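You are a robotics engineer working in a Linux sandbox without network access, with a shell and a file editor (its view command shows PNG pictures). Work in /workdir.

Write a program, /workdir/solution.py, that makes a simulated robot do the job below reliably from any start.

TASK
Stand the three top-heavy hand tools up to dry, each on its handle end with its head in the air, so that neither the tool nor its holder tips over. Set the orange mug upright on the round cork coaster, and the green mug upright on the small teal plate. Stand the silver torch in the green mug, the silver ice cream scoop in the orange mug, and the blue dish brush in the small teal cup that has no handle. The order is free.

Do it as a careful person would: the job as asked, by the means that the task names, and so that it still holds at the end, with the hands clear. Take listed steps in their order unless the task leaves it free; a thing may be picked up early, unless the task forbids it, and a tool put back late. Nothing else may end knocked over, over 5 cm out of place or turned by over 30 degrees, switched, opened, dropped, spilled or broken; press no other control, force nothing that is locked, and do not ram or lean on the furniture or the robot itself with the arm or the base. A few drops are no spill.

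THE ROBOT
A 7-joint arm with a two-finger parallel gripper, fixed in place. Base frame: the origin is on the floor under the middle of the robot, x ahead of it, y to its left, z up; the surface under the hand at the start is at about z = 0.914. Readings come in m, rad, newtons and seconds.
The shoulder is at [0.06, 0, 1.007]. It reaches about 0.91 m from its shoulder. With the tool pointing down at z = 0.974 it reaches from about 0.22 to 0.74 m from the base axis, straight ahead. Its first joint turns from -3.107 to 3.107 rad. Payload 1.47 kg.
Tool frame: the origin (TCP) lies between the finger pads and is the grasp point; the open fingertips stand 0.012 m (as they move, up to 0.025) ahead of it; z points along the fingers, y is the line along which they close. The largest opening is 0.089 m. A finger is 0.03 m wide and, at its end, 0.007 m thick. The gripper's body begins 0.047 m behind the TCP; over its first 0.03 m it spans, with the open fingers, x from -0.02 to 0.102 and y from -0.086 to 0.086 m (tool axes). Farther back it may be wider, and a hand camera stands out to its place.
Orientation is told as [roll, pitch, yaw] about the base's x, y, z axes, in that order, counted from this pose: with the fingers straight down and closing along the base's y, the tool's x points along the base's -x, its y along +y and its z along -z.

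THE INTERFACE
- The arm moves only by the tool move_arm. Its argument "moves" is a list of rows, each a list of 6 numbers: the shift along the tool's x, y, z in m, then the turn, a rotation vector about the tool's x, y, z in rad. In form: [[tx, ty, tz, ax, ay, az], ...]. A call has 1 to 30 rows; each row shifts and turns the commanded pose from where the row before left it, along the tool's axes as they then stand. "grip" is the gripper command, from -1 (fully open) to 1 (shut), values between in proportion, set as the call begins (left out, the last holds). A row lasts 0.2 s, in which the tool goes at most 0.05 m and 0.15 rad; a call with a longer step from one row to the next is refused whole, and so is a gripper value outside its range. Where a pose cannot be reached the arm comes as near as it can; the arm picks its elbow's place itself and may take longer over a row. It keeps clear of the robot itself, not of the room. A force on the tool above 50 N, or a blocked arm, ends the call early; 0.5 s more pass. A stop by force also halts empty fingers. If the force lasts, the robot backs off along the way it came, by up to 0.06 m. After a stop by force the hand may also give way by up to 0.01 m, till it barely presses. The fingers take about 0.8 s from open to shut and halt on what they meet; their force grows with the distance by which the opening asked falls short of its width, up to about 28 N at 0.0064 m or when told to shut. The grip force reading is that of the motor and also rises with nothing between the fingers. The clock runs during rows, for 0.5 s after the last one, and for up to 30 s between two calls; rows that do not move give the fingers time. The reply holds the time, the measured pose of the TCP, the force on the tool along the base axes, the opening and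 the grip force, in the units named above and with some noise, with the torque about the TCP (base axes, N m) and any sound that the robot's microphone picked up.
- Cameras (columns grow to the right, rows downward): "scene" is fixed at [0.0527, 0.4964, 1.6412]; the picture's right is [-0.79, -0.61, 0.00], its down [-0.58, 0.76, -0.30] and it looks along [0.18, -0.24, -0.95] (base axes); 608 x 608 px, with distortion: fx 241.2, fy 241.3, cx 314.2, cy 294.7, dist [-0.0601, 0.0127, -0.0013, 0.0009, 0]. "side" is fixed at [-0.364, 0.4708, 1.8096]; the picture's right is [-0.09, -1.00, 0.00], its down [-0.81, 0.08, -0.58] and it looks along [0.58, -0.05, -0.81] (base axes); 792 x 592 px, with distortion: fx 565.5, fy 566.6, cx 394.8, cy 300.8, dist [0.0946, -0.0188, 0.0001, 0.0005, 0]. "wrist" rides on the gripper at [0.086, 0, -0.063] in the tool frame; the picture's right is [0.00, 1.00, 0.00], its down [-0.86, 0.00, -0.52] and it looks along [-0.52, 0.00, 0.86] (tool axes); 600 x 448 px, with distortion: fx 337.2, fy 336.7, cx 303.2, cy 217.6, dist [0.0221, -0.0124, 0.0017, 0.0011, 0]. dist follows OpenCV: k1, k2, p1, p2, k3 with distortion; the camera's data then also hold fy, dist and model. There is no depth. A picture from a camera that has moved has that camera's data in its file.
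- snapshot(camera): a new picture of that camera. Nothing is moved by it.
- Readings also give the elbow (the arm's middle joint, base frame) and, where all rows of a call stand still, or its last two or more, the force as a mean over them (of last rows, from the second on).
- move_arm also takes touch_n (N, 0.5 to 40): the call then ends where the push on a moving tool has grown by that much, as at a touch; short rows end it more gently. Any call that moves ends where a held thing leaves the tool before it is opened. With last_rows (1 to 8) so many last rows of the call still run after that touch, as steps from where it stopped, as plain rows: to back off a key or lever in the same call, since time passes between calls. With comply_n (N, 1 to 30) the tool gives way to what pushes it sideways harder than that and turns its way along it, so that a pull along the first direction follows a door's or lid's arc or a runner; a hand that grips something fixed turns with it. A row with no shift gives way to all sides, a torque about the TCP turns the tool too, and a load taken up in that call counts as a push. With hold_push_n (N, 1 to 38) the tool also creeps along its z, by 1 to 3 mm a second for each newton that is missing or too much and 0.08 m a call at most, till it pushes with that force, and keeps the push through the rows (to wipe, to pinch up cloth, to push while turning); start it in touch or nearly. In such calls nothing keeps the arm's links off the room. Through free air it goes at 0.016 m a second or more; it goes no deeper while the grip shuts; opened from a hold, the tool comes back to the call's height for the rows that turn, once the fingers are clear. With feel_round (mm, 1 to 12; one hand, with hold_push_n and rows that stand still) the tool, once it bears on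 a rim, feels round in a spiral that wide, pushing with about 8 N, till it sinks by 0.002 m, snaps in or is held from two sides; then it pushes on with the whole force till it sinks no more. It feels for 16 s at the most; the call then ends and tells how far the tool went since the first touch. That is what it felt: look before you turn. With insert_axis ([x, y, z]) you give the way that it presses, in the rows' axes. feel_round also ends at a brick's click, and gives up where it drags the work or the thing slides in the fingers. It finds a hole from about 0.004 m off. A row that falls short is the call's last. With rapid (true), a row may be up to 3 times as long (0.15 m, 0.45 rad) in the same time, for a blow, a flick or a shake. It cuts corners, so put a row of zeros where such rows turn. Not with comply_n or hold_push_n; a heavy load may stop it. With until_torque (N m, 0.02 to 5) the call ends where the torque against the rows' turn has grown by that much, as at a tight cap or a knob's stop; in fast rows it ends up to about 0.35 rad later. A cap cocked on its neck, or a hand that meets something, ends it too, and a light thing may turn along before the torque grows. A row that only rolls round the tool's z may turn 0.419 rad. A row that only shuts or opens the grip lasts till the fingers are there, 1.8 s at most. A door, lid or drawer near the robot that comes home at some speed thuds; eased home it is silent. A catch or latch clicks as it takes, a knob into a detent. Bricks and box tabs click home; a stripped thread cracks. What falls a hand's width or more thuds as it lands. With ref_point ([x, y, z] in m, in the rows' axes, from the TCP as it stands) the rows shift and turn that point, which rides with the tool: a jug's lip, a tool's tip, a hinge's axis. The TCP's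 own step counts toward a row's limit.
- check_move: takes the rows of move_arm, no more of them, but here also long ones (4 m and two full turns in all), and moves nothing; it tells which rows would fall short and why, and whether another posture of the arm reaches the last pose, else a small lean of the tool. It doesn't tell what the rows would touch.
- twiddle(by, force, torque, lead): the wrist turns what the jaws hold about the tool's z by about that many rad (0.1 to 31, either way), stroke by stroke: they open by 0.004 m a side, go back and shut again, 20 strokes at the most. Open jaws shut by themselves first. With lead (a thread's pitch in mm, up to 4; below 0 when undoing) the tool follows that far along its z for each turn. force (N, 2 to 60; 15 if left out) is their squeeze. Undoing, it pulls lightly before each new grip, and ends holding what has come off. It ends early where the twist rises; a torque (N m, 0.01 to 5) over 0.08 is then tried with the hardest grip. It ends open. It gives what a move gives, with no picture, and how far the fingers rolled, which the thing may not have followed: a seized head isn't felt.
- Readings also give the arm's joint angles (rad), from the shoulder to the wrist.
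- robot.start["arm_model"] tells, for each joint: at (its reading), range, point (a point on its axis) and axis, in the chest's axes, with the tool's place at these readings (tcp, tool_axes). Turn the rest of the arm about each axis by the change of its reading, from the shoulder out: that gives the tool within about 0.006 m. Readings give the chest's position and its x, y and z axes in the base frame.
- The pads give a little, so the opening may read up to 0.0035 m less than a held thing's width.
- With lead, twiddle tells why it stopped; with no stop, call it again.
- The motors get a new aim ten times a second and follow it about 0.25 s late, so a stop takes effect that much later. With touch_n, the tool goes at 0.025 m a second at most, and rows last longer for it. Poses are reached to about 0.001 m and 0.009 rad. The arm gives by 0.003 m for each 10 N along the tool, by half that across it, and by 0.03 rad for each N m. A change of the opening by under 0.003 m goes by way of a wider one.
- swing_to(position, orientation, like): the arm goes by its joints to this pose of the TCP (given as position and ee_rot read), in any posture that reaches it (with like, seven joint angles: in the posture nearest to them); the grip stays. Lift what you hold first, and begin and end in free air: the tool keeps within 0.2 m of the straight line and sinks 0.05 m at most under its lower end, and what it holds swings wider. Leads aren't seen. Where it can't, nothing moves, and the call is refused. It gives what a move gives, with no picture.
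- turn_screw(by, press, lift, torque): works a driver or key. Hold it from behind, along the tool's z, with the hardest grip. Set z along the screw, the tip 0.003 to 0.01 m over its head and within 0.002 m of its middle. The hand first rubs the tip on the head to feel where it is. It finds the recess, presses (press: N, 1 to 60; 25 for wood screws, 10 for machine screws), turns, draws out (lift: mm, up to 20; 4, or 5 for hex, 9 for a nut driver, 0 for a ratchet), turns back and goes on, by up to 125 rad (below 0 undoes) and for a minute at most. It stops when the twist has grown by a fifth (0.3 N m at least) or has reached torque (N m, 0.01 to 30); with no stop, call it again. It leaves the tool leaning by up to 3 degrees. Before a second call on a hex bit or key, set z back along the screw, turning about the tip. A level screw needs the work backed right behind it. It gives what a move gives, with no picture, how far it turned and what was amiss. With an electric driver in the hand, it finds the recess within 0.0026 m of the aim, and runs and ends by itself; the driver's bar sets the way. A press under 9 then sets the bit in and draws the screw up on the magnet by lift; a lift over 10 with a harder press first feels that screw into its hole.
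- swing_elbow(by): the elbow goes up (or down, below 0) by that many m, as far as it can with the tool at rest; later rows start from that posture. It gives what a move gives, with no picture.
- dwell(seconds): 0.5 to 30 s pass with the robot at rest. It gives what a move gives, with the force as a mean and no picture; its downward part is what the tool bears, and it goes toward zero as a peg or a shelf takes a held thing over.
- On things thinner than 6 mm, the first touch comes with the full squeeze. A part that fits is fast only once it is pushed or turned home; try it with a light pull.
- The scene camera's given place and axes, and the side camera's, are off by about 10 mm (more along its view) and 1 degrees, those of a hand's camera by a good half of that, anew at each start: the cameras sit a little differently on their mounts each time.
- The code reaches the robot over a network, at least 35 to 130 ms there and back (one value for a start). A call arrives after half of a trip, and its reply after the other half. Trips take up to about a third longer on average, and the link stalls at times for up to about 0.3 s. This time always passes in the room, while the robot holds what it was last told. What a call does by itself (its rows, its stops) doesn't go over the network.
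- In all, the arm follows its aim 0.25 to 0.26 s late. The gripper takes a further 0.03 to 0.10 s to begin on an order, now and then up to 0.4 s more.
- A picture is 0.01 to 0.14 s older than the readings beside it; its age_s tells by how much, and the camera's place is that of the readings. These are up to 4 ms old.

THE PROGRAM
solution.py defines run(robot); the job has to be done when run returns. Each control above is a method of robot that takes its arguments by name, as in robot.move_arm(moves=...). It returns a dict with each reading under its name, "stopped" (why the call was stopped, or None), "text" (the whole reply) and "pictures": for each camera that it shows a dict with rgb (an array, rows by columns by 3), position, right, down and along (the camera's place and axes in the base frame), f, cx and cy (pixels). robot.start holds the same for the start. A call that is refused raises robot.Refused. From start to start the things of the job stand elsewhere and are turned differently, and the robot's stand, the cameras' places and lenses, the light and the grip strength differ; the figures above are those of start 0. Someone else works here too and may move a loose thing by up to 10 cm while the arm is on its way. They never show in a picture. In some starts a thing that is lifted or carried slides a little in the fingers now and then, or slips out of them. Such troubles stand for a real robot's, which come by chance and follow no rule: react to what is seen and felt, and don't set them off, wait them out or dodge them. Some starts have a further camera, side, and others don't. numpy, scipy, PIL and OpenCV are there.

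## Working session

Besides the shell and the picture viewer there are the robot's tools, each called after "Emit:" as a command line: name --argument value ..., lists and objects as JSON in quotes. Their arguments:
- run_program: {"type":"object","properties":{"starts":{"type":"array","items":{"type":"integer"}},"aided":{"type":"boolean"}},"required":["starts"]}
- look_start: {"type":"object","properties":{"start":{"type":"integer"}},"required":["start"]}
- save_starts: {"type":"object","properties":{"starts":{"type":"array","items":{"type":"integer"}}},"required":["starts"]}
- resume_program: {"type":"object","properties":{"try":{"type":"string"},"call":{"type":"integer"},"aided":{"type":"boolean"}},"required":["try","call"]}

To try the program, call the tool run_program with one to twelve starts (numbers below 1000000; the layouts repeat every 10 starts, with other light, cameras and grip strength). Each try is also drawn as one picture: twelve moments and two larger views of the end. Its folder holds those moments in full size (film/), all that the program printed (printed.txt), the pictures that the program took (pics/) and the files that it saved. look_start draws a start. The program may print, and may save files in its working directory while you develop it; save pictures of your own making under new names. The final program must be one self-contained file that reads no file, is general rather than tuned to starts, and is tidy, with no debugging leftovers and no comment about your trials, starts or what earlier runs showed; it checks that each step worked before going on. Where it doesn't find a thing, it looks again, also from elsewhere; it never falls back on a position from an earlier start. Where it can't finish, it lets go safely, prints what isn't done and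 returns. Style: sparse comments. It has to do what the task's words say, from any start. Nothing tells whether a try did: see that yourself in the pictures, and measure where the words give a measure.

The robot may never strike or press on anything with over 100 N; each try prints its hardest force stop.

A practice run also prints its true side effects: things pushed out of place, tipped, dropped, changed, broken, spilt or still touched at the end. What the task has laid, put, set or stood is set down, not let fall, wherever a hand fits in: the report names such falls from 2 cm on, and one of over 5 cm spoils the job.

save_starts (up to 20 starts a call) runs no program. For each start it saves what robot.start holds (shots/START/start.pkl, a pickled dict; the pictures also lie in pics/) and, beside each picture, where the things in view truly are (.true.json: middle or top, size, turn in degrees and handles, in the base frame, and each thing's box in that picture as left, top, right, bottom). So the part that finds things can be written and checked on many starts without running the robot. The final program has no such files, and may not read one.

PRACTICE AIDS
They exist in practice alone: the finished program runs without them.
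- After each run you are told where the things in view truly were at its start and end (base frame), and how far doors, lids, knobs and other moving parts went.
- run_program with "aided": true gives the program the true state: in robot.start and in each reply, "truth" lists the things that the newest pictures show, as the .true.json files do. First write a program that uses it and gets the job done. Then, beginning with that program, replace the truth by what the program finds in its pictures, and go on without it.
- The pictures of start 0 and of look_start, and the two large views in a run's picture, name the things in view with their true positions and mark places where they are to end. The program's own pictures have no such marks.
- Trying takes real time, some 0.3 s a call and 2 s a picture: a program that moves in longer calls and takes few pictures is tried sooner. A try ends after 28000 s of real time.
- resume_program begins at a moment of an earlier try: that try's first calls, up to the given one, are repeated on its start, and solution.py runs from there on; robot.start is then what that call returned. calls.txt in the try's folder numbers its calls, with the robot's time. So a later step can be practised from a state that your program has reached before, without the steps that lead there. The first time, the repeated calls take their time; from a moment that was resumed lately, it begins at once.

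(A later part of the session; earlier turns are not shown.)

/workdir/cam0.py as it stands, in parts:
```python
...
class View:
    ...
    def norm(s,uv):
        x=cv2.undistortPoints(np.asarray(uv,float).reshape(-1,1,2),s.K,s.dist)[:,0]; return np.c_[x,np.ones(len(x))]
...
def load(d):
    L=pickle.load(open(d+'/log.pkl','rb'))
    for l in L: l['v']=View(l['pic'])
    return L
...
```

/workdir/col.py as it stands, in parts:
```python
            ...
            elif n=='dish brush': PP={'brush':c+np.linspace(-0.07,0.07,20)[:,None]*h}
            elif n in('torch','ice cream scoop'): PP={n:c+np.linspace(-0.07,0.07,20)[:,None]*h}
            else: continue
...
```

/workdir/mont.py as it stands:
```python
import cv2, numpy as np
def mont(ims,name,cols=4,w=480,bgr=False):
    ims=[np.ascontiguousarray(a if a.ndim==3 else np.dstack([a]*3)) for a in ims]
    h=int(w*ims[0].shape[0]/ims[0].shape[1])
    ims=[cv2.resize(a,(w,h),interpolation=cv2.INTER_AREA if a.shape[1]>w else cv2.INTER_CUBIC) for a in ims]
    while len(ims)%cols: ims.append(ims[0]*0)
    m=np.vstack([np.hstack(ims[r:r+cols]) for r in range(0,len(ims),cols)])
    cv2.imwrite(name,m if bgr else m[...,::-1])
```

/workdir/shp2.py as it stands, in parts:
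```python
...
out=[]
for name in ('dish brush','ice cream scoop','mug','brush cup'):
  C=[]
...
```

Emit:
run_program --starts '[0]' --aided true

```text
start 0: the program ran to its end; ended at 185 s after 149 calls; force stops 0; side effects: none; picture: runs/004_start0/film.png
truly, at the start (base frame, m): mug middle [0.502, 0.313, 0.962], turned -113.0 degrees; cork coaster middle [0.286, 0.632, 0.917], turned -132.0 degrees; mug middle [0.563, 0.617, 0.962], turned 105.0 degrees; side plate middle [0.014, 0.713, 0.926], turned -44.0 degrees; torch middle [0.168, 0.451, 0.936], turned -45.0 degrees; dish brush middle [0.363, 0.201, 0.928], turned -123.0 degrees; brush cup top [0.68, 0.29, 0.918], turned -20.0 degrees; ice cream scoop middle [0.083, 0.569, 0.927], turned -140.0 degrees; mug top [0.51, 0.33, 0.92], turned -113.0 degrees; brush cup middle [0.68, 0.29, 0.952], turned -20.0 degrees
truly, at the end (base frame, m): mug middle [0.286, 0.616, 0.968], turned -79.0 degrees; cork coaster middle [0.286, 0.632, 0.917], turned -132.0 degrees; mug middle [0.003, 0.725, 0.967], turned 146.0 degrees; side plate middle [0.014, 0.713, 0.926], turned -44.0 degrees; torch middle [0.016, 0.727, 1.007], turned 94.0 degrees; mug top [0.018, 0.715, 0.925], turned 146.0 degrees; dish brush middle [0.703, 0.297, 0.996], turned 18.0 degrees; brush cup top [0.681, 0.291, 0.918], turned -20.0 degrees; ice cream scoop middle [0.29, 0.658, 1.007], turned 72.0 degrees; mug top [0.282, 0.635, 0.927], turned -79.0 degrees; stacking cup middle [0.465, 0.784, 1.202], turned -97.0 degrees; stacking cup middle [0.465, 0.784, 1.14], turned -94.0 degrees; stacking cup middle [0.465, 0.784, 1.079], turned -97.0 degrees; stacking cup middle [0.464, 0.784, 1.018], turned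 -101.0 degrees; milk frother on button middle [0.366, 0.933, 1.135], slid to -0.0 (shut 0.0, open 0.002); milk frother middle [0.38, 0.946, 1.045], turned -45.0 degrees
truly, parts that move: hand soap pump slides from 0 (shut) to 13 (open) mm: -0 at the start, -0 to -0 on the way, -0 at the end; milk frother on button slides from 0 (shut) to 2 (open) mm: -0 at the start, -0 to -0 on the way, -0 at the end; frother whisk turns from 0 (shut) to 360 (open) degrees: -0 at the start, -0 to -0 on the way, -0 at the end; pod drawer slides from 0 (shut) to 220 (open) mm: 0 at the start, 0 to 0 on the way, 0 at the end; clean or dirty sign turns from 0 (shut) to 180 (open) degrees: 0 at the start, 0 to 0 on the way, 0 at the end; left tip-out tray turns from 0 (shut) to 40 (open) degrees: -0 at the start, -0 to -0 on the way, -0 at the end; dishwasher start button slides from 0 (shut) to 2 (open) mm: -0 at the start, -0 to -0 on the way, -0 at the end; dishwasher power button slides from 0 (shut) to 2 (open) mm: -0 at the start, -0 to -0 on the way, -0 at the end
```

```bash
cd /workdir; sed -e "s/'mug', //g; s/'torch', //; s/'dish brush', //; s/'ice cream scoop', //; s/, / /g" runs/004_start0/log.txt | awk '!s[$0]++' | cut -c1-260; python3 -c "
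import pickle; from mont import *
L=pickle.load(open('runs/004_start0/log.pkl','rb'))
W=[l for l in L if l['cam']=='wrist']
ims=[]
for l in W:
    if l['tag'] in ('shut','lifted','above','down','end','placed'):
        a=l['pic']['rgb'].copy(); cv2.putText(a,l['tag'],(10,30),0,1,(255,0,0),2); ims.append(a)
mont(ims,'v/a.png',5,380)
mont([l['pic']['rgb'] for l in L if l['cam']=='side' and l['tag'] in('down','end')],'v/b.png',2,792)
"
```

```text
  F [0.03 0.01 0.08] [-0.006  0.006  0.012]
  err [-0.2 -0.7  0.2]
  err [ 0.7 -1.2  1.5]
at mug [0.485 0.3577 1.0025] [0.379 -0.094 0.316 2.358 -0.106 0.173 0.169] 0.0347 0.2 [([0.502 0.313 0.962] -113.0 0 [0.914 1.009]) ([0.563 0.617 0.962] 105.0 0 [0.914 1.009])]
shut [0.4852 0.3576 1.0027] [0.377 -0.093 0.318 2.356 -0.113 0.176 0.173] 0.0126 27.3 [([0.501 0.315 0.962] -114.0 0 [0.914 1.009]) ([0.563 0.617 0.962] 105.0 0 [0.914 1.009])]
  err [ 0.3 -0.4 -2. ]
lifted [0.4846 0.3585 1.119] [0.422 -0.216 0.271 2.128 0.028 0.525 0.058] 0.0126 27.8 [([0.5 0.316 1.078] -114.0 1 [1.03 1.126]) ([0.563 0.617 0.962] 105.0 0 [0.914 1.009])]
  F [-0.09 -0.05 -3.07] [0.088 0.056 0.02 ]
  err [ 0.6 -3.3  2.4]
above [0.2498 0.6387 1.0254] [0.803 0.264 0.506 1.878 -0.415 0.356 0.361] 0.0116 28.1 [([0.286 0.613 0.983] -82.0 2 [0.933 1.032]) ([0.563 0.617 0.962] 105.0 0 [0.914 1.009])]
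STOP {'stopped': "stopped in row 1: the force on the tool changed by as much as was asked; the commanded pose now lies on the row's line as far along as the tool got" 'clock': 35.7 'position': [0.2493 0.6419 1.0109] 'ee_rot': [0.003 0.695 -1.911] 'contact_forc
  err [ 0.1 -0.1 12.9]
down [0.2493 0.6419 1.0109] [0.827 0.29 0.482 1.881 -0.459 0.33 0.398] 0.0116 27.4 [([0.285 0.616 0.969] -82.0 1 [0.92 1.018]) ([0.563 0.617 0.962] 105.0 0 [0.914 1.009])]
  err [-0.6  0.7 -2.3]
placed [0.2486 0.6427 1.1557] [0.771 0.202 0.586 1.593 -0.257 0.686 0.22] 0.0347 0.0 [([0.286 0.617 0.968] -79.0 0 [0.921 1.016]) ([0.563 0.617 0.962] 105.0 0 [0.914 1.009])]
  err [-0.1  0.6  0.9]
  err [-1.7 -1.5  0. ]
at mug [0.5931 0.5708 1.001] [0.564 0.681 0.344 1.325 -0.312 0.478 0.119] 0.0347 0.0 [([0.286 0.617 0.968] -79.0 0 [0.921 1.016]) ([0.563 0.617 0.962] 105.0 0 [0.914 1.009])]
shut [0.5923 0.5714 1.0013] [0.562 0.681 0.347 1.325 -0.309 0.478 0.117] 0.0128 28.4 [([0.286 0.617 0.968] -79.0 0 [0.921 1.016]) ([0.563 0.614 0.962] 108.0 0 [0.914 1.009])]
  err [ 1.3  1.1 -1.2]
lifted [0.5961 0.5734 1.1198] [0.611 0.688 0.367 0.969 -0.278 0.826 0.058] 0.0128 28.3 [([0.286 0.617 0.968] -79.0 0 [0.921 1.016]) ([0.567 0.615 1.079] 108.0 1 [1.031 1.128])]
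lifted [0.5961 0.5734 1.1198] [0.611 0.688 0.367 0.969 -0.278 0.826 0.058] 0.0128 28.3 [([0.286 0.617 0.968] -79.0 0 [0.921 1.016]) ([0.567 0.615 1.08] 108.0 1 [1.031 1.128])]
  F [-0.1 -0.01 -3.23] [-0.092 -0.072  0.004]
  err [0.1 0.5 1.5]
above [0.0522 0.713 1.0225] [1.025 0.466 0.637 1.665 -0.475 0.421 0.244] 0.0123 27.9 [([0.286 0.617 0.968] -79.0 0 [0.921 1.016]) ([0.002 0.725 0.982] 149.0 2 [0.933 1.031])]
STOP {'stopped': "stopped in row 1: the force on the tool changed by as much as was asked; the commanded pose now lies on the row's line as far along as the tool got" 'clock': 67.5 'position': [0.0523 0.7134 1.0083] 'ee_rot': [-0.007 0.696 -1.511] 'contact_for
  err [ 0.2  0.9 12.3]
down [0.0523 0.7134 1.0083] [1.035 0.482 0.62 1.681 -0.49 0.393 0.258] 0.0123 27.6 [([0.286 0.617 0.968] -79.0 0 [0.921 1.016]) ([0.003 0.725 0.968] 149.0 2 [0.918 1.017])]
  err [0.9 1.1 2.2]
placed [0.053 0.7136 1.1582] [1.023 0.421 0.723 1.351 -0.354 0.773 0.129] 0.0342 0.0 [([0.286 0.617 0.968] -79.0 0 [0.921 1.016]) ([0.003 0.725 0.967] 146.0 0 [0.919 1.014])]
  err [-1.1 -0.4  1.7]
  err [-0.9  0.5 -1. ]
at tool [0.2092 0.4094 0.939] [0.85 -0.124 0.302 2.271 0.22 0.946 1.812] 0.0595 0.1 [([0.168 0.451 0.936] -45.0 0 [0.914 0.958])]
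shut [0.2094 0.4099 0.9399] [0.85 -0.124 0.302 2.271 0.22 0.946 1.812] 0.0435 27.7 [([0.168 0.451 0.936] -45.0 0 [0.914 0.958])]
  err [ 1.6 -0.4 -0.9]
lifted [0.211 0.4095 1.039] [0.827 -0.199 0.293 2.053 0.208 1.237 1.838] 0.0435 27.6 [([0.17 0.451 1.035] -45.0 0 [1.013 1.058])]
  F [-0.08 -0.1 -1.95] [-0.06  -0.082  0.004]
  err [2.2 1.9 2.9]
  err [-0.3 -0.1 -0.1]
above [0.0109 0.7526 1.1815] [1.058 0.452 0.7 1.464 -0.714 0.304 0.471] 0.0435 27.2 [([0.012 0.735 1.126] 93.0 69 [1.04 1.211])]
  err [-0.2  0.1 -0.4]
STOP {'stopped': "stopped in row 1: the force on the tool changed by as much as was asked; the commanded pose now lies on the row's line as far along as the tool got" 'clock': 103.4 'position': [0.0125 0.7375 1.0653] 'ee_rot': [-0.002 1.056 -1.508] 'contact_fo
  err [ 0.3 -0.2 13.7]
down [0.0125 0.7375 1.0653] [1.283 0.443 0.297 1.672 -1.038 -0.012 0.888] 0.0435 27.8 [([0.013 0.72 1.009] 93.0 69 [0.923 1.095])]
open [0.0116 0.7375 1.0656] [1.299 0.443 0.276 1.67 -1.052 -0.021 0.908] 0.0598 0.0 [([0.016 0.727 1.007] 94.0 60 [0.922 1.092])]
  err [0.2 1.  1.2]
  err [-0.2 -1.  -2.2]
end [0.0162 0.6755 1.2473] [0.668 0.133 1.014 1.698 -0.297 0.318 0.206] 0.0598 0.1 [([0.016 0.727 1.007] 94.0 60 [0.922 1.092])]
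  err [-0.5  0.1  1.1]
  err [0.5 1.4 0.1]
at tool [0.3352 0.1588 0.9451] [0.084 -0.661 0.361 2.679 0.365 0.995 2.354] 0.0448 0.0 [([0.363 0.201 0.928] -123.0 0 [0.914 0.943])]
shut [0.3353 0.1587 0.9454] [0.084 -0.661 0.361 2.679 0.365 0.995 2.354] 0.0279 28.0 [([0.363 0.201 0.928] -123.0 0 [0.914 0.943])]
  err [ 0.  -0.8 -0.4]
lifted [0.3353 0.1579 1.045] [0.052 -0.705 0.3 2.423 0.305 1.302 2.372] 0.0279 27.9 [([0.362 0.2 1.028] -123.0 0 [1.013 1.042])]
  F [-0.03 0.13 -0.37] [-0.006  0.004  0.012]
  err [-1.5  0.4  0. ]
  err [ 0.1 -0.8 -0.2]
above [0.7076 0.3019 1.1722] [-0.098 0.265 0.574 1.679 -0.428 0.229 0.3] 0.0279 27.5 [([0.704 0.3 1.119] 26.0 67 [1.035 1.203])]
  err [ 0.5 -0.2  0.9]
STOP {'stopped': "stopped in row 1: the force on the tool changed by as much as was asked; the commanded pose now lies on the row's line as far along as the tool got" 'clock': 143.0 'position': [0.6973 0.2979 1.0544] 'ee_rot': [-0.005 1.021 -2.709] 'contact_fo
  err [ 0.6  0.3 12. ]
down [0.6973 0.2979 1.0544] [0.237 0.318 0.112 1.878 -0.74 -0.093 0.661] 0.0279 27.8 [([0.694 0.296 1.001] 25.0 67 [0.917 1.085])]
open [0.6973 0.2979 1.0543] [0.239 0.318 0.112 1.88 -0.74 -0.093 0.661] 0.0444 0.0 [([0.703 0.297 0.996] 18.0 58 [0.915 1.077])]
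  err [ 0.4  0.1 -0.5]
  err [1.3 1.  1.5]
end [0.6445 0.2736 1.2425] [-0.244 -0.035 0.672 1.801 0.066 0.354 -0.045] 0.0444 0.2 [([0.703 0.297 0.996] 18.0 58 [0.915 1.077])]
STOP {'stopped': None 'clock': 151.7 'position': [0.3571 0.5143 1.209] 'ee_rot': [0.005 0.384 -0.866] 'contact_force': [0.8 1.2 0.8] 'ft_torque': [0.0 -0.02 0.02] 'gripper_width': 0.0344 'grip_force': 0.0 'joint angles': [0.668 0.717 0.777 0.449 -0.166 1.911 -
  err [-2.2  1.3 -1.1]
  err [ 0.5 -2.6  1. ]
at tool [0.0628 0.549 0.945] [0.707 0.38 1.028 1.845 -0.524 1.066 -1.902] 0.0344 0.1 [([0.083 0.569 0.927] -140.0 0 [0.914 0.94])]
shut [0.0627 0.5492 0.9452] [0.705 0.379 1.028 1.845 -0.524 1.065 -1.902] 0.0185 27.3 [([0.084 0.568 0.927] -140.0 3 [0.913 0.941])]
  err [ 0.6  1.4 -1.2]
lifted [0.0633 0.5506 1.044] [0.688 0.311 1.084 1.632 -0.415 1.302 -2.0] 0.0185 27.4 [([0.085 0.569 1.025] -140.0 3 [1.011 1.04])]
  F [0.08 0.07 -1.03] [-0.002  0.008  0.012]
  err [ 1.1 -0.4  1.8]
STOP {'stopped': None 'clock': 171.0 'position': [0.0724 0.5563 1.2123] 'ee_rot': [0.002 -0.086 0.569] 'contact_force': [-0.2 0.6 -2.1] 'ft_torque': [-0.02 0.01 -0.03] 'gripper_width': 0.0185 'grip_force': 27.8 'joint angles': [1.379 0.677 0.831 0.407 -0.679 2
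  err [ 0.9  2.  -0.4]
above [0.2938 0.6596 1.1684] [0.834 0.188 0.396 1.794 -0.325 0.113 0.258] 0.0189 27.7 [([0.296 0.667 1.135] 70.0 70 [1.042 1.229])]
  err [ 0.  -0.8  0.2]
STOP {'stopped': "stopped in row 1: the force on the tool changed by as much as was asked; the commanded pose now lies on the row's line as far along as the tool got" 'clock': 179.5 'position': [0.2895 0.6499 1.0506] 'ee_rot': [0.004 1.065 -1.913] 'contact_for
  err [-0.7 -0.1 11.8]
down [0.2895 0.6499 1.0506] [1.368 0.288 -0.258 1.983 -0.595 -0.227 0.595] 0.0186 28.0 [([0.292 0.657 1.018] 70.0 70 [0.924 1.112])]
open [0.2895 0.6498 1.0506] [1.368 0.288 -0.258 1.983 -0.595 -0.227 0.595] 0.0344 0.0 [([0.29 0.658 1.007] 72.0 54 [0.923 1.092])]
  err [-0.4 -0.9 -0.1]
  err [-0.9 -2.2  0. ]
end [0.268 0.5902 1.2348] [0.895 -0.106 0.328 1.932 0.096 0.257 -0.065] 0.0344 0.1 [([0.29 0.658 1.007] 72.0 54 [0.923 1.092])]
```

View /workdir/v/a.png

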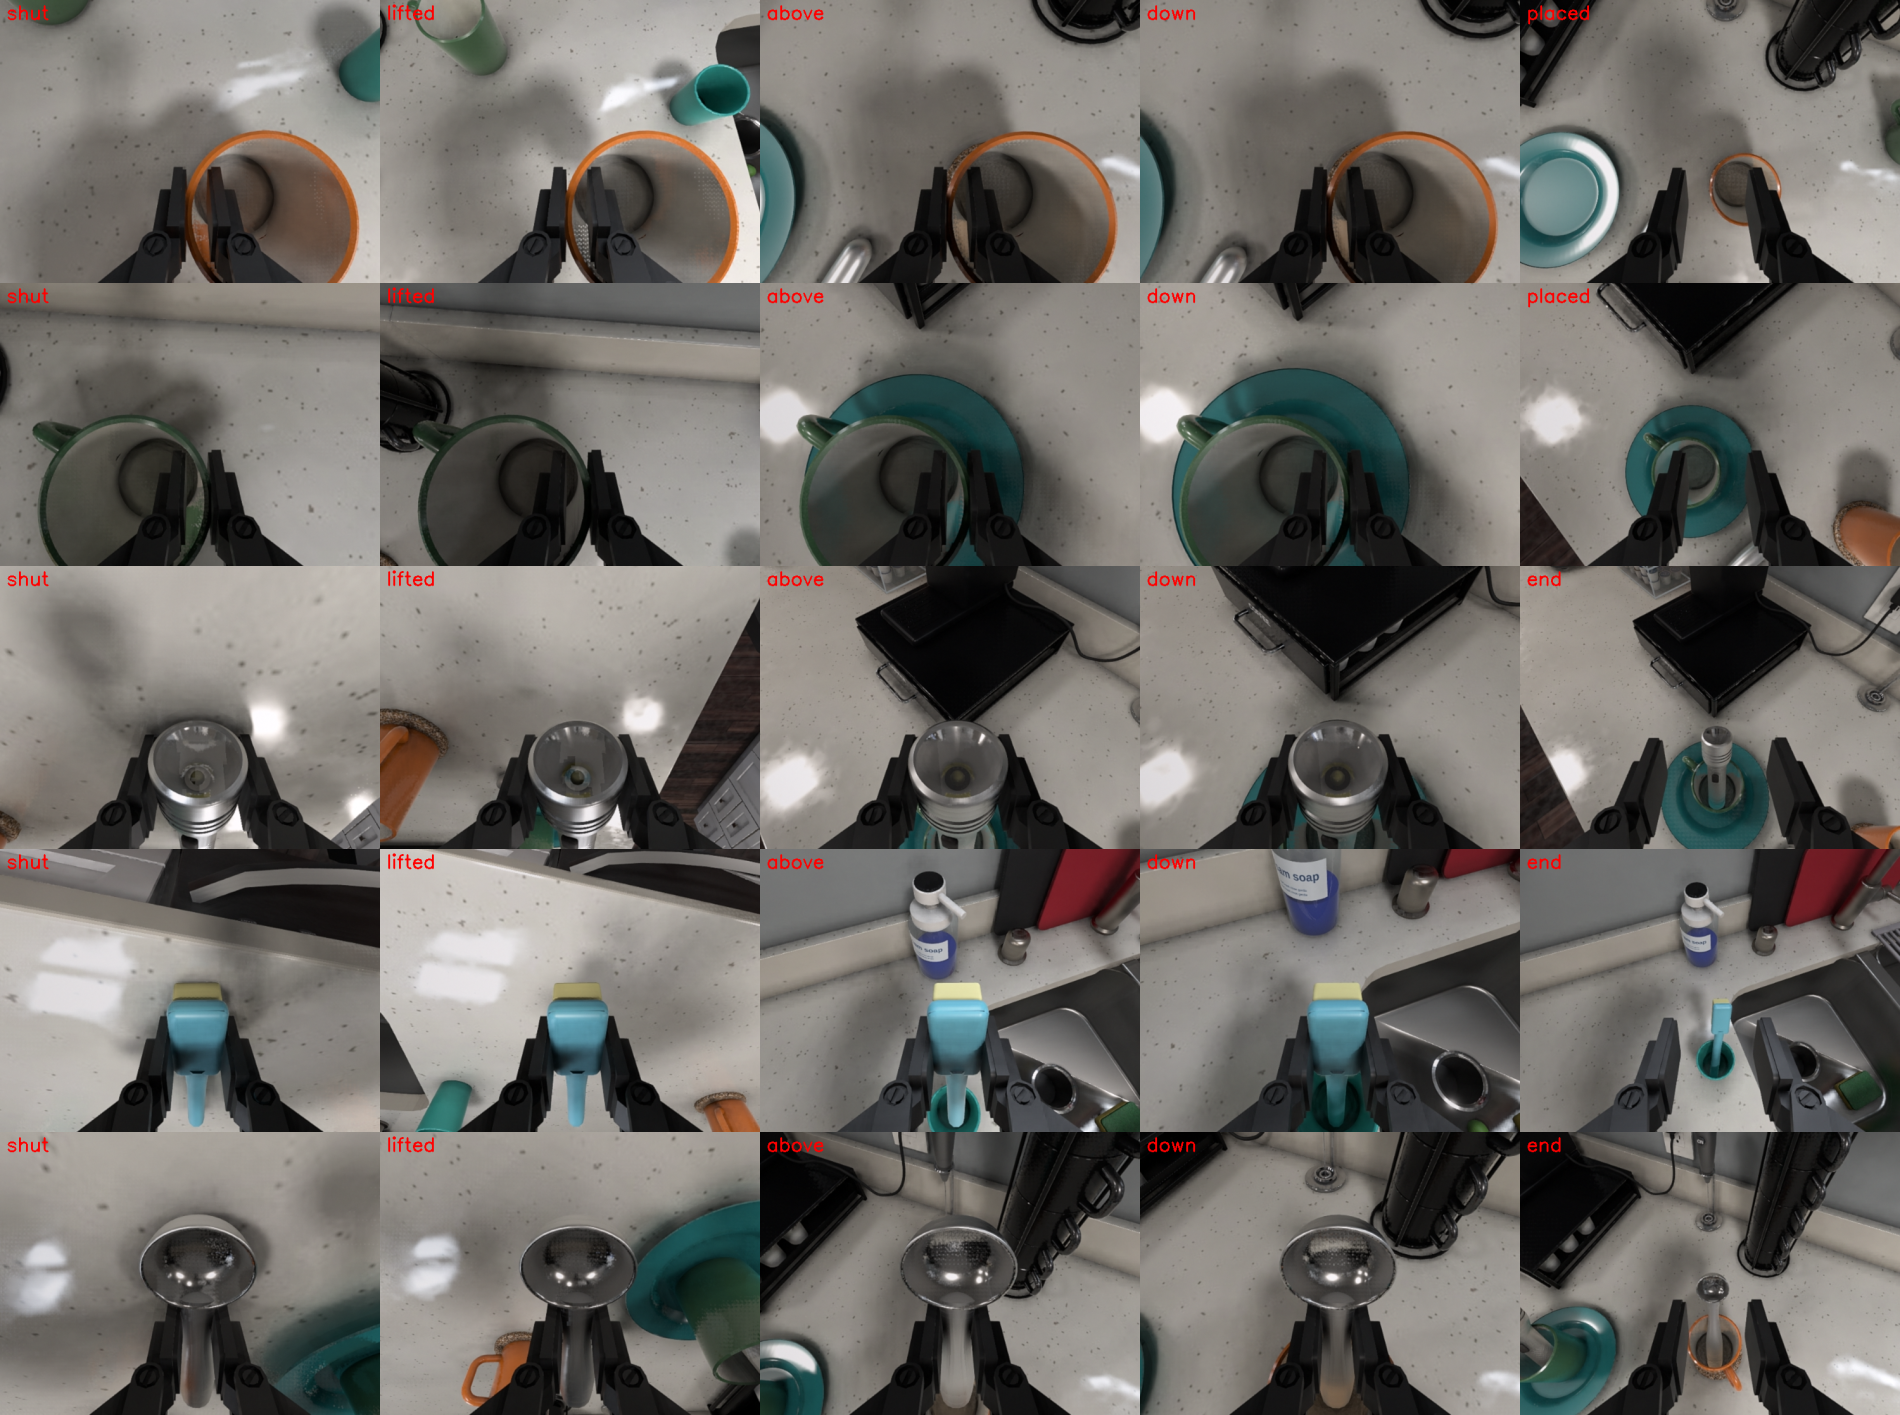

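View /workdir/v/b.png

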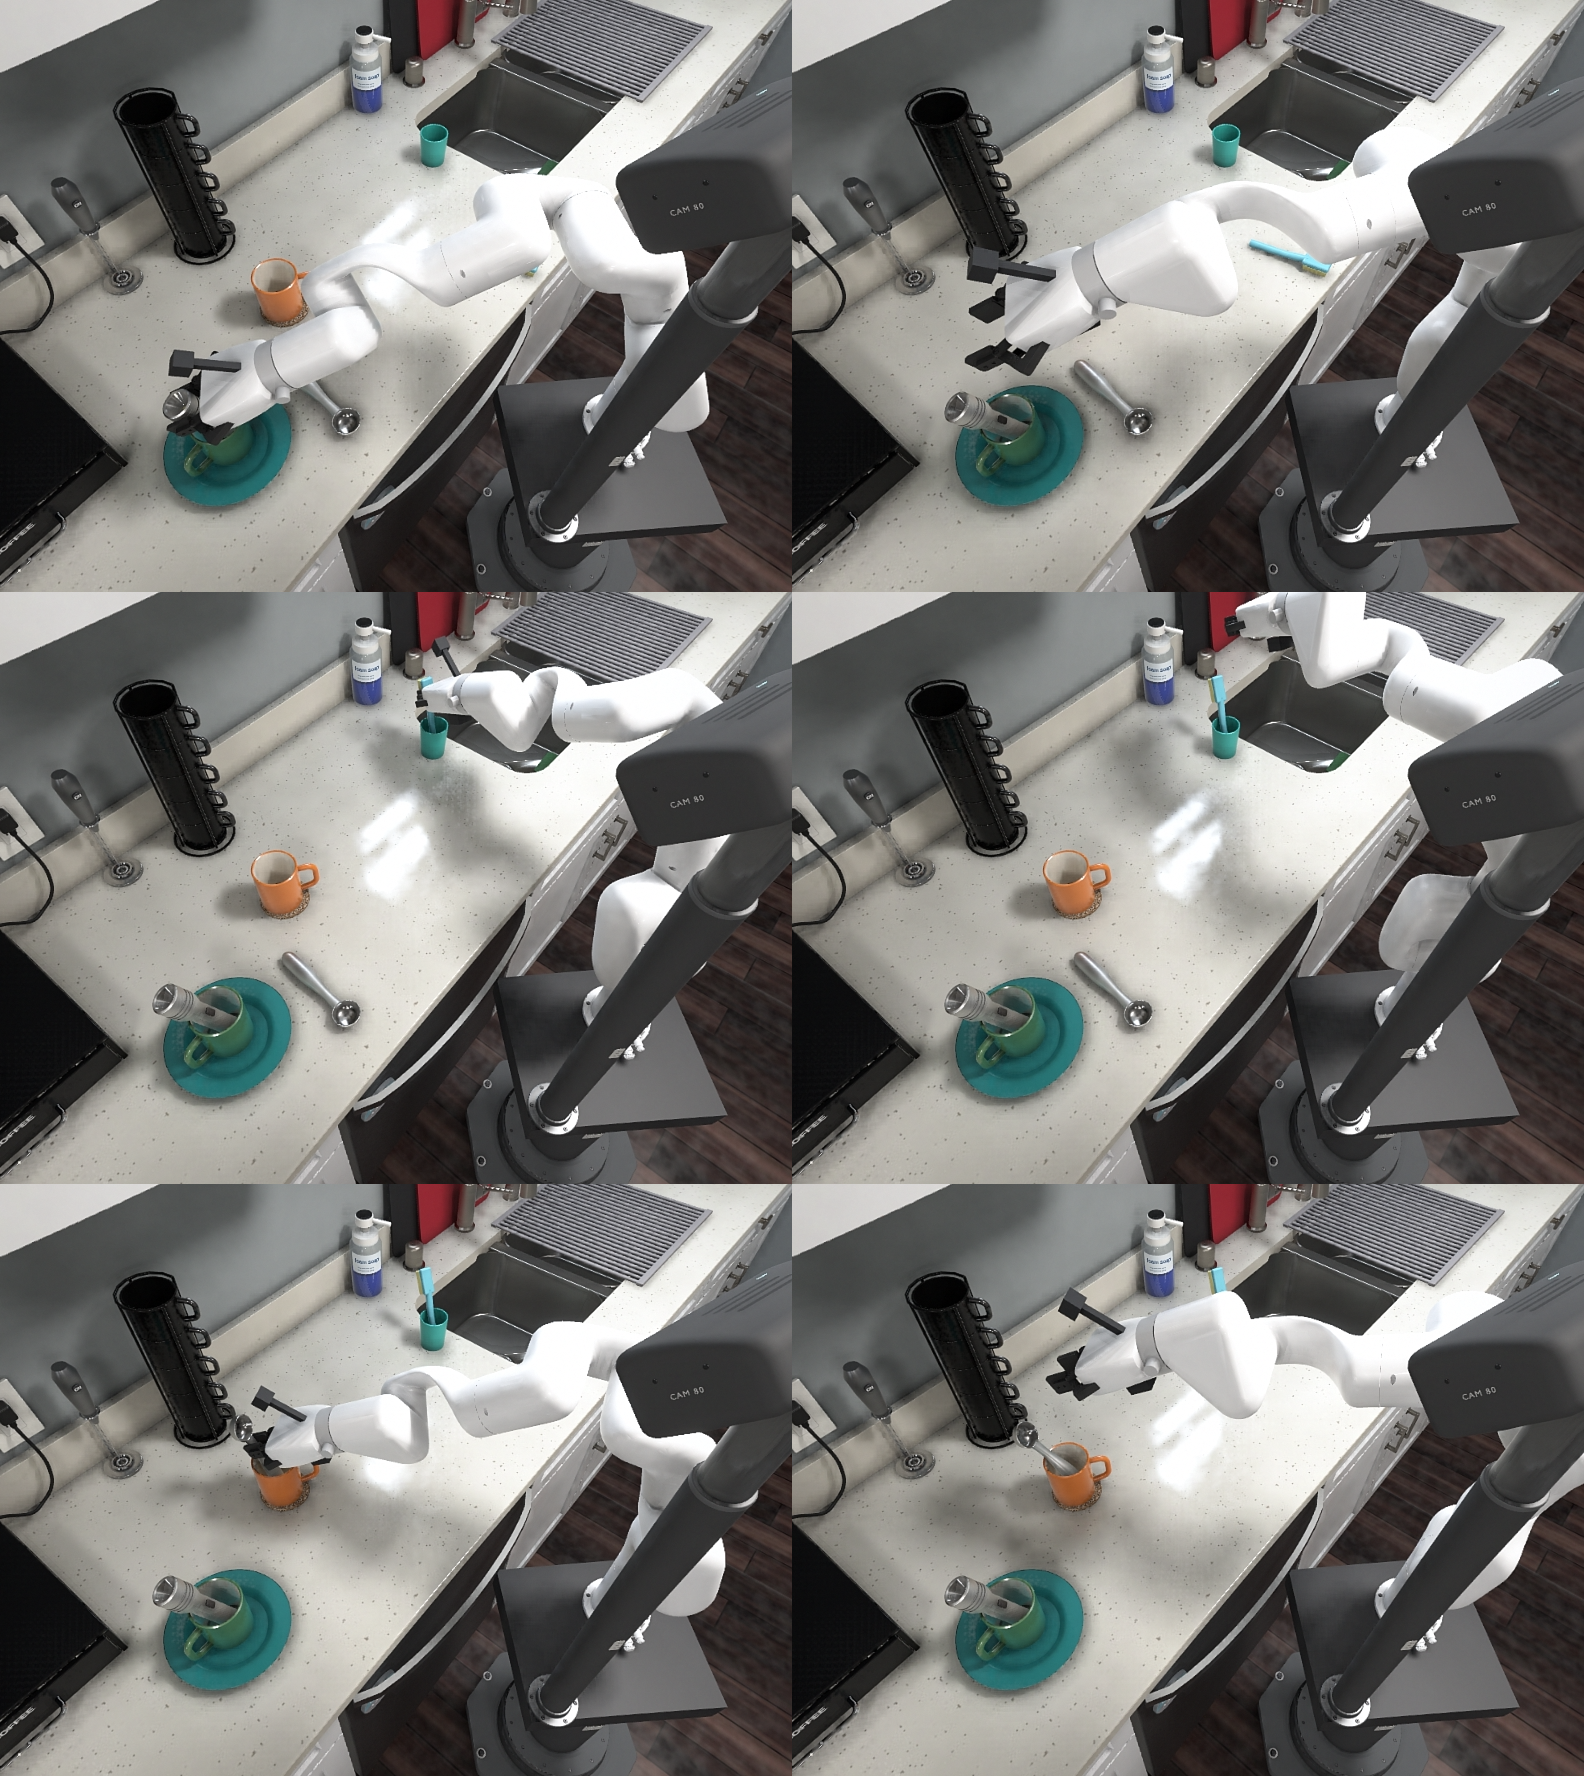

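```bash
cd /workdir; cat > src/10_base.py <<'E'
"""Put two mugs on their mats and stand a torch, a scoop and a brush in their holders."""
import itertools
from dataclasses import dataclass, replace

import cv2
import numpy as np
from scipy.ndimage import gaussian_filter1d
from scipy.optimize import least_squares
from scipy.spatial.transform import Rotation

TOP = 0.914
UP = np.array([0.0, 0.0, 1.0])
SHOULDER = np.array([0.06, 0.0, 1.007])
FINGERS_DOWN = np.diag([-1.0, 1.0, -1.0])
WIDEST = 0.089

ORANGE, GREEN, CUP = "orange mug", "green mug", "teal cup"
COASTER, PLATE = "cork coaster", "teal plate"
TORCH, SCOOP, BRUSH = "torch", "ice cream scoop", "dish brush"
MUGS, TOOLS = (ORANGE, GREEN), (TORCH, SCOOP, BRUSH)
GOAL = {ORANGE: COASTER, GREEN: PLATE, BRUSH: CUP, SCOOP: ORANGE, TORCH: GREEN}


# ---------------------------------------------------------------- geometry

def wrap(angle):
    return (angle + np.pi) % (2 * np.pi) - np.pi


def toward(angle):
    return np.array([np.cos(angle), np.sin(angle), 0.0])


def azimuth(p):
    return np.arctan2(p[1] - SHOULDER[1], p[0] - SHOULDER[0])


def radius(p):
    return np.hypot(p[0] - SHOULDER[0], p[1] - SHOULDER[1])


def polar(angle, r, z):
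    return np.r_[SHOULDER[:2] + r * toward(angle)[:2], z]


def apart(a, b):
    return np.hypot(a[0] - b[0], a[1] - b[1])


def frame(p, yaw=0.0, rise=0.0, roll=0.0):
    """Pose at p whose x axis points along yaw and climbs by rise."""
    T = np.eye(4)
    T[:3, :3] = Rotation.from_euler("xyz", [roll, -rise, yaw]).as_matrix()
    T[:3, 3] = p
    return T


def hand_pose(p, heading, tilt):
    """Tool pose with the camera on the side of heading and the fingers tilted that way."""
    return frame(p, heading, tilt, np.pi)


def heading_of(T):
    return np.arctan2(T[0, 1], -T[1, 1])


def tilt_of(T):
    return np.arctan2(T[:3, 2] @ toward(heading_of(T)), -T[2, 2])


def yaw_of(T):
    return np.arctan2(T[1, 0], T[0, 0])


def shifted(T, by):
    T = T.copy()
    T[:3, 3] += by
    return T


def carry(T, points):
    return points @ T[:3, :3].T + T[:3, 3]


def ramp(x, low, high):
    return np.clip((x - low) / (high - low), 0, 1)


def disc(r, z, x=0.0):
    a = np.linspace(0, 2 * np.pi, 48, endpoint=False)
    return np.c_[x + r * np.cos(a), r * np.sin(a), np.full(48, z)]


def tube(*stations):
    """Circles round the x axis, each given as (x, radius) or (x, radius, z of its middle)."""
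    return np.vstack([disc(r, x)[:, ::-1] + [0, 0, sum(z)] for x, r, *z in stations])


def box(xs, ys, zs):
    return np.array(list(itertools.product(xs, ys, zs)), float)


def beads(*stations, step=0.008):
    """Spheres (x, y, z, radius) strung along a line through the stations."""
    rows = np.array(stations, float)
    return np.vstack([np.linspace(a, b, int(np.linalg.norm((b - a)[:3]) / step) + 2)
                      for a, b in zip(rows, rows[1:])])


def fingertip(width):
    """How far the tips stand ahead of the TCP at this opening."""
    return 0.055 * np.sqrt(1 - ((width / 2 - 0.009) / 0.055) ** 2) - 0.030


# ---------------------------------------------------------------- the things

@dataclass(frozen=True)
class Shape:
    """Tools have their origin at the handle end and x toward the head; the rest stand on theirs."""
    colour: str
    height: float          # of the outline seen from above
    parts: tuple = ()      # convex pieces
    rings: tuple = ()      # (circle, 1 if the colour lies inside it, else -1)
    radius: float = 0.0
    floor: float = 0.0     # height of the face that carries another thing
    spheres: np.ndarray = None
    rest: tuple = (0, 0)   # height of the handle end's middle and rise of the axis when lying


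def mug_shape(colour):
    handle = beads((0.04, 0, 0.078, 0.006), (0.071, 0, 0.074, 0.007),
                   (0.071, 0, 0.03, 0.007), (0.04, 0, 0.022, 0.006))
    return Shape(colour, 0.095, rings=((disc(0.0365, 0.094), -1),), radius=0.04, floor=0.006, spheres=handle)


BOWL = np.vstack([disc(0.024 * np.cos(a), 0.007 - 0.024 * np.sin(a), 0.166) for a in np.linspace(0, 1.5, 8)])
SHAPES = {
    ORANGE: mug_shape("orange"),
    GREEN: mug_shape("green"),
    CUP: Shape("teal", 0.075, (np.vstack([disc(0.026, 0), disc(0.0312, 0.074)]),), radius=0.032, floor=0.004),
    PLATE: Shape("teal", 0.023, (disc(0.1, 0.023),), radius=0.1, floor=0.005),
    COASTER: Shape("cork", 0.007, (disc(0.0475, 0.005),), radius=0.048, floor=0.007),
    TORCH: Shape("metal", 0.02,
                 (tube((0, 0.0135), (0.003, 0.015), (0.108, 0.015)),
                  tube((0.106, 0.015), (0.128, 0.022), (0.165, 0.022), (0.167, 0.0205))),
                 spheres=beads((0.013, 0, 0, 0.016), (0.1, 0, 0, 0.016), (0.13, 0, 0, 0.022), (0.149, 0, 0, 0.023)),
                 rest=(0.015, 0.052)),
    SCOOP: Shape("metal", 0.017,
                 (tube((0, 0.003), (0.004, 0.009), (0.012, 0.0125), (0.05, 0.013), (0.07, 0.0122), (0.095, 0.009)),
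                  tube((0.09, 0.009), (0.118, 0.008)), tube((0.114, 0.008), (0.146, 0.009)), BOWL),
                 rings=((disc(0.0235, 0.007, 0.166), 1),),
                 spheres=np.vstack([beads((0.012, 0, 0, 0.013), (0.065, 0, 0, 0.013), (0.1, 0, 0, 0.009),
                                          (0.14, 0, 0, 0.009)),
                                    np.c_[disc(0.012, -0.003, 0.166)[::6], np.full(8, 0.013)]]),
                 rest=(0.0125, 0.028)),
    BRUSH: Shape("blue", 0.016,
                 (tube((0, 0.007), (0.072, 0.007, 0.003)), tube((0.068, 0.007, 0.003), (0.12, 0.007, 0.012)),
                  np.vstack([box((0.116, 0.17), (-0.011, 0.011), (0.01, 0.017)),
                             box((0.119, 0.167), (-0.014, 0.014), (0.01, 0.017)),
                             box((0.119, 0.167), (-0.011, 0.011), (0.007, 0.02))])),
                 spheres=beads((0.006, 0, 0, 0.007), (0.07, 0, 0.003, 0.007), (0.112, 0, 0.011, 0.007),
                               (0.128, 0, 0.008, 0.015), (0.158, 0, 0.008, 0.016)),
                 rest=(0.007, 0.0)),
}
E
cat > src/20_camera.py <<'E'


# ---------------------------------------------------------------- pictures

def plane_grid(centre, half, step, z):
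    ticks = np.arange(-round(half / step), round(half / step) + 1) * step
    x, y = np.meshgrid(centre[0] + ticks, centre[1] + ticks)
    return np.dstack([x, y, np.full(x.shape, z)])


def lookup(image, uv):
    uv = uv.astype(np.float32)
    return cv2.remap(image, uv[..., 0], uv[..., 1], cv2.INTER_LINEAR)


def blur(image, sigma):
    return cv2.GaussianBlur(image, (0, 0), sigma)


def square(n):
    return np.ones((n, n), np.uint8)


class View:
    """A picture with its camera, and for the wrist camera the hand's pose and opening."""

    def __init__(self, picture, hand=None, width=0.0):
        self.rgb = np.ascontiguousarray(picture["rgb"][..., :3])
        self.size = self.rgb.shape[:2]
        self.hand, self.width = hand, width
        self.K = np.array([[picture["f"], 0, picture["cx"]],
                           [0, picture.get("fy", picture["f"]), picture["cy"]], [0, 0, 1.0]])
        self.dist = np.array(picture.get("dist", np.zeros(5)), float)
        axes = np.stack([picture["right"], picture["down"], picture["along"]], 1)
        self.given = np.array(picture["position"], float), Rotation.from_matrix(axes).as_matrix()
        self.layers = {}
        self.remount(np.zeros(6))

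    def remount(self, error):
        p, R = self.given
        self.p, self.R = p + R @ error[:3], R @ Rotation.from_rotvec(error[3:]).as_matrix()
        self.layers.pop("clear", None)

    def project(self, points):
        c = (points - self.p) @ self.R
        x, y = (c[..., i] / np.maximum(c[..., 2], 1e-3) for i in (0, 1))
        k1, k2, p1, p2, k3 = self.dist
        r = np.minimum(x * x + y * y, 3.5)
        gain = 1 + r * (k1 + r * (k2 + r * k3))
        u = x * gain + 2 * p1 * x * y + p2 * (r + 2 * x * x) * (r < 3.5)
        v = y * gain + 2 * p2 * x * y + p1 * (r + 2 * y * y) * (r < 3.5)
        return np.clip(np.stack([u, v], -1) * self.K.diagonal()[:2] + self.K[:2, 2], -3000, 3000)

    def rays(self, uv):
        xy = cv2.undistortPoints(np.array(uv, float).reshape(-1, 1, 2), self.K, self.dist)[:, 0]
        return np.c_[xy, np.ones(len(xy))]

    def hit(self, rays, z=TOP):
        d = rays @ self.R.T
        return self.p + d * ((z - self.p[2]) / np.minimum(d[:, 2], -0.05))[:, None]

    def middle(self):
        return self.hit(np.array([[0.0, 0.0, 1.0]]))[0]

    def sample(self, name, points):
        return lookup(self.layer(name), self.project(points))

    def layer(self, name):
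        if name not in self.layers:
            self.layers[name] = LAYERS[name](self).astype(np.float32)
        return self.layers[name]


def balanced(view):
    """Colours divided by that of the counter."""
    pixels = view.rgb[::4, ::4].reshape(-1, 3).astype(float)
    high = pixels.max(1)
    pale = (high >= np.percentile(high, 45)) & (high < 248) & (np.ptp(pixels, axis=1) < 0.25 * high)
    return view.rgb / np.maximum(np.median(pixels[pale], 0) if pale.sum() > 200 else 180.0, 40.0)


def tone(view):
    """Hue in degrees, saturation and brightness."""
    colour = blur(view.layer("balanced"), 0.7)
    log = np.log(colour + 0.08)
    a, b = log[..., 0] - log[..., 1], log[..., 2] - log[..., 1]
    return np.dstack([np.degrees(np.arctan2(b, a)) % 360, np.hypot(a, b), colour.mean(2)])


def tinted(hues, saturations, darkest):
    def layer(view):
        hue, saturation, value = cv2.split(view.layer("tone"))
        return (ramp(hue, hues[0] - 5, hues[0]) * ramp(hue, hues[1] + 5, hues[1])
                * ramp(saturation, *saturations) * ramp(value, 0.6 * darkest, darkest))
    return layer


def shade(view):
    return np.log(view.layer("balanced").mean(2) + 0.1)


def cork(view):
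    log = np.log(blur(view.layer("balanced"), 1.3) + 0.08)
    a, b = log[..., 0] - log[..., 1], log[..., 2] - log[..., 1]
    grain = blur(np.abs(view.layer("shade") - cv2.medianBlur(view.layer("shade"), 5)), 2.5)
    return (ramp(a - b, 0.09, 0.2) * ramp(a - b, 0.6, 0.45) * ramp(a + b, -0.16, -0.08) * ramp(a + b, 0.12, 0.06)
            * ramp(log[..., 1], -1.3, -0.9) * ramp(grain, 0.006, 0.018))


def slope(view):
    """Brightness gradient with the counter's dark specks closed over."""
    even = blur(cv2.morphologyEx(view.layer("shade"), cv2.MORPH_CLOSE, square(3)), 0.8)
    return np.dstack([cv2.Sobel(even, -1, 1, 0), cv2.Sobel(even, -1, 0, 1)]) / 8


def metal(view):
    _, saturation, _ = cv2.split(view.layer("tone"))
    even = blur(cv2.medianBlur(view.layer("shade"), 5), 0.7)
    busy = np.hypot(cv2.Sobel(even, -1, 1, 0), cv2.Sobel(even, -1, 0, 1)) / 8
    coloured = cv2.dilate(ramp(blur(saturation, 1), 0.12, 0.25), square(5))
    return ramp(busy, 0.01, 0.045) * (1 - coloured)


def bare(view):
    """Pale, even and without colour, like the counter."""
    _, saturation, value = (cv2.medianBlur(c, 5) for c in cv2.split(view.layer("tone")))
    return ramp(saturation, 0.16, 0.1) * ramp(value, 0.3, 0.45)


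def specks(view):
    smooth = cv2.medianBlur(view.rgb, 11).astype(np.float32)
    level = smooth.mean(2)
    even = (level > 70) & (np.ptp(smooth, axis=2) < 0.25 * level)
    even &= cv2.morphologyEx(level, cv2.MORPH_GRADIENT, square(7)) < 14
    even = cv2.erode(even.astype(np.uint8), square(5), borderValue=0)
    fine = blur(view.layer("shade"), 0.7)
    return np.dstack([np.clip(blur(fine, 3) - fine, -0.15, 0.15) * even, even])


def clear(view):
    """1 where the fingers do not hide the view."""
    mask = np.ones(view.size, np.uint8)
    if view.hand is not None:
        half, tip = view.width / 2, fingertip(view.width)
        finger = (box((-0.014, 0.014), (half, half + 0.007), (tip - 0.05, tip)),
                  box((-0.016, 0.016), (half, half + 0.014), (tip - 0.05, tip - 0.018)),
                  np.vstack([box((-0.018, 0.018), (half + 0.006, half + 0.026), (tip - 0.046,)),
                             box((-0.02, 0.02), (max(half - 0.02, 0), half + 0.042), (tip - 0.075,))]))
        for part, side in itertools.product(finger, (1, -1)):
            uv = view.project(carry(view.hand, part * [1, side, 1]))
            cv2.fillConvexPoly(mask, cv2.convexHull(uv.astype(np.int32)), 0)
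    return cv2.erode(mask, square(7), borderValue=0)


LAYERS = {
    "balanced": balanced, "tone": tone, "shade": shade, "slope": slope, "specks": specks, "clear": clear,
    "bare": bare, "metal": metal, "cork": cork,
    "orange": tinted((303, 340), (0.18, 0.45), 0.15),
    "green": tinted((205, 245), (0.06, 0.2), 0.1),
    "teal": tinted((171, 192), (0.08, 0.4), 0.05),
    "blue": tinted((150, 168), (0.08, 0.28), 0.3),
}


def speck_pairs(a, b, reach):
    """Rays of two views that meet the same specks of the counter."""
    step, n, r = 0.001, 24, round(reach / 0.001)
    if apart(a.middle(), b.middle()) > 0.4:
        return None
    grid = plane_grid((a.middle() + b.middle()) / 2, 0.28, step, TOP)
    A, B = a.sample("specks", grid), b.sample("specks", grid)
    pairs = []
    for i, j in itertools.product(range(n + r, len(grid) - n - r, 40), repeat=2):
        patch = np.s_[i - n:i + n + 1, j - n:j + n + 1]
        if min(A[patch][..., 1].mean(), B[patch][..., 1].mean()) < 0.85:
            continue
        around = B[i - n - r:i + n + r + 1, j - n - r:j + n + r + 1, 0]
        match = cv2.matchTemplate(around.copy(), A[patch][..., 0].copy(), cv2.TM_CCOEFF_NORMED)
        y, x = np.unravel_index(match.argmax(), match.shape)
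        if match[y, x] > 0.5 and 0 < min(x, y) and max(x, y) < 2 * r:
            fine = [0.5 * (lo - hi) / (lo - 2 * mid + hi - 1e-9)
                    for lo, mid, hi in (match[y, x - 1:x + 2], match[y - 1:y + 2, x])]
            pairs.append((grid[i, j], grid[i, j] + step * np.array([x - r + fine[0], y - r + fine[1], 0])))
    if len(pairs) < 4:
        return None
    pairs = np.array(pairs)
    return a, b, a.rays(a.project(pairs[:, 0])), b.rays(b.project(pairs[:, 1]))


def calibrate(views):
    """The wrist camera's error on its mount, from the counter seen in overlapping pictures."""
    error = np.zeros(6)

    def misfit(e):
        for view in views:
            view.remount(e)
        gaps = [(a.hit(ra) - b.hit(rb))[:, :2].ravel() / 0.0004 for a, b, ra, rb in matched]
        return np.concatenate(gaps + [e[:3] / 0.01, e[3:] / 0.02])

    for reach, loss in ((0.03, "soft_l1"), (0.006, "cauchy")):
        matched = [m for a, b in itertools.combinations(views, 2) if (m := speck_pairs(a, b, reach))]
        error = least_squares(misfit, error, loss=loss, x_scale=0.01).x
        misfit(error)
    return error
E
cat > dev.py <<'E'
import glob, pickle, types, sys, time, numpy as np, cv2
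from mont import mont
def build(extra=''):
    return ''.join(open(f).read() for f in sorted(glob.glob('/workdir/src/*.py')))
S=types.ModuleType('S'); sys.modules['S']=S; exec(compile(build(),'S','exec'),S.__dict__)
def handof(last):
    T=np.eye(4); T[:3,:3]=S.Rotation.from_euler('xyz',last['ee_rot']).as_matrix()@S.FINGERS_DOWN; T[:3,3]=last['position']; return T
def load(d,e=None):
    L=pickle.load(open(d+'/log.pkl','rb'))
    for l in L:
        l['v']=S.View(l['pic'],handof(l['last']),l['last']['gripper_width']) if l['cam']=='wrist' else S.View(l['pic'])
        if l['cam']=='wrist' and e is not None: l['v'].remount(e)
    return L
NM={'cork coaster':S.COASTER,'side plate':S.PLATE,'torch':S.TORCH,'dish brush':S.BRUSH,'ice cream scoop':S.SCOOP,'brush cup':S.CUP}
def truth(T):
    out={}; m=0
    for t in T:
        if t['name']=='brush cup' and 'top' in t: out[S.CUP]=S.frame(np.r_[t['top'][:2],t['top'][2]-0.004]); continue
        if 'centre' not in t or 'size' not in t: continue
        c=np.array(t['centre']); y=np.radians(t['yaw']); h=S.toward(y)
        if t['name']=='mug':
            out[S.MUGS[m]]=S.frame(np.r_[(c-0.0188*h)[:2],t['foot_top_z'][0]],y); m+=1
        elif t['name'] in NM and t['name']!='brush cup':
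            n=NM[t['name']]
            if n in S.TOOLS:
                z,r=S.SHAPES[n].rest; out[n]=S.frame(np.r_[(c-h*t['size'][0]/2)[:2],t['foot_top_z'][0]+z],y,r)
            else: out[n]=S.frame(np.r_[c[:2],t['foot_top_z'][0]])
    return out
E
cat > t1.py <<'E'
from dev import *
E=pickle.load(open('E.pkl','rb'))
ims=[]
for d,e,idx in (('runs/003_start1',1,(1,2,9)),('runs/003_start5',5,(1,10)),('runs/004_start0',0,(6,17,27))):
    L=load(d,E[e])
    for k in idx:
        v=L[k]['v']; c=v.layer('clear')
        a=v.rgb.copy(); a=(255*(a/255.)**0.6).astype(np.uint8); a[cv2.morphologyEx(c,cv2.MORPH_GRADIENT,S.square(3))>0]=(255,0,0)
        col=sum(v.layer(n)[...,None]*np.array(k) for n,k in (('orange',(255,100,0)),('green',(0,255,0)),('teal',(0,200,200)),('blue',(80,80,255)),('cork',(255,255,0))))
        ims+=[a,np.clip(col+v.layer('metal')[...,None]*150,0,255).astype(np.uint8)]
mont(ims,'v/a.png',4,450)
E
python3 t1.py
```

```text
(no output)
```

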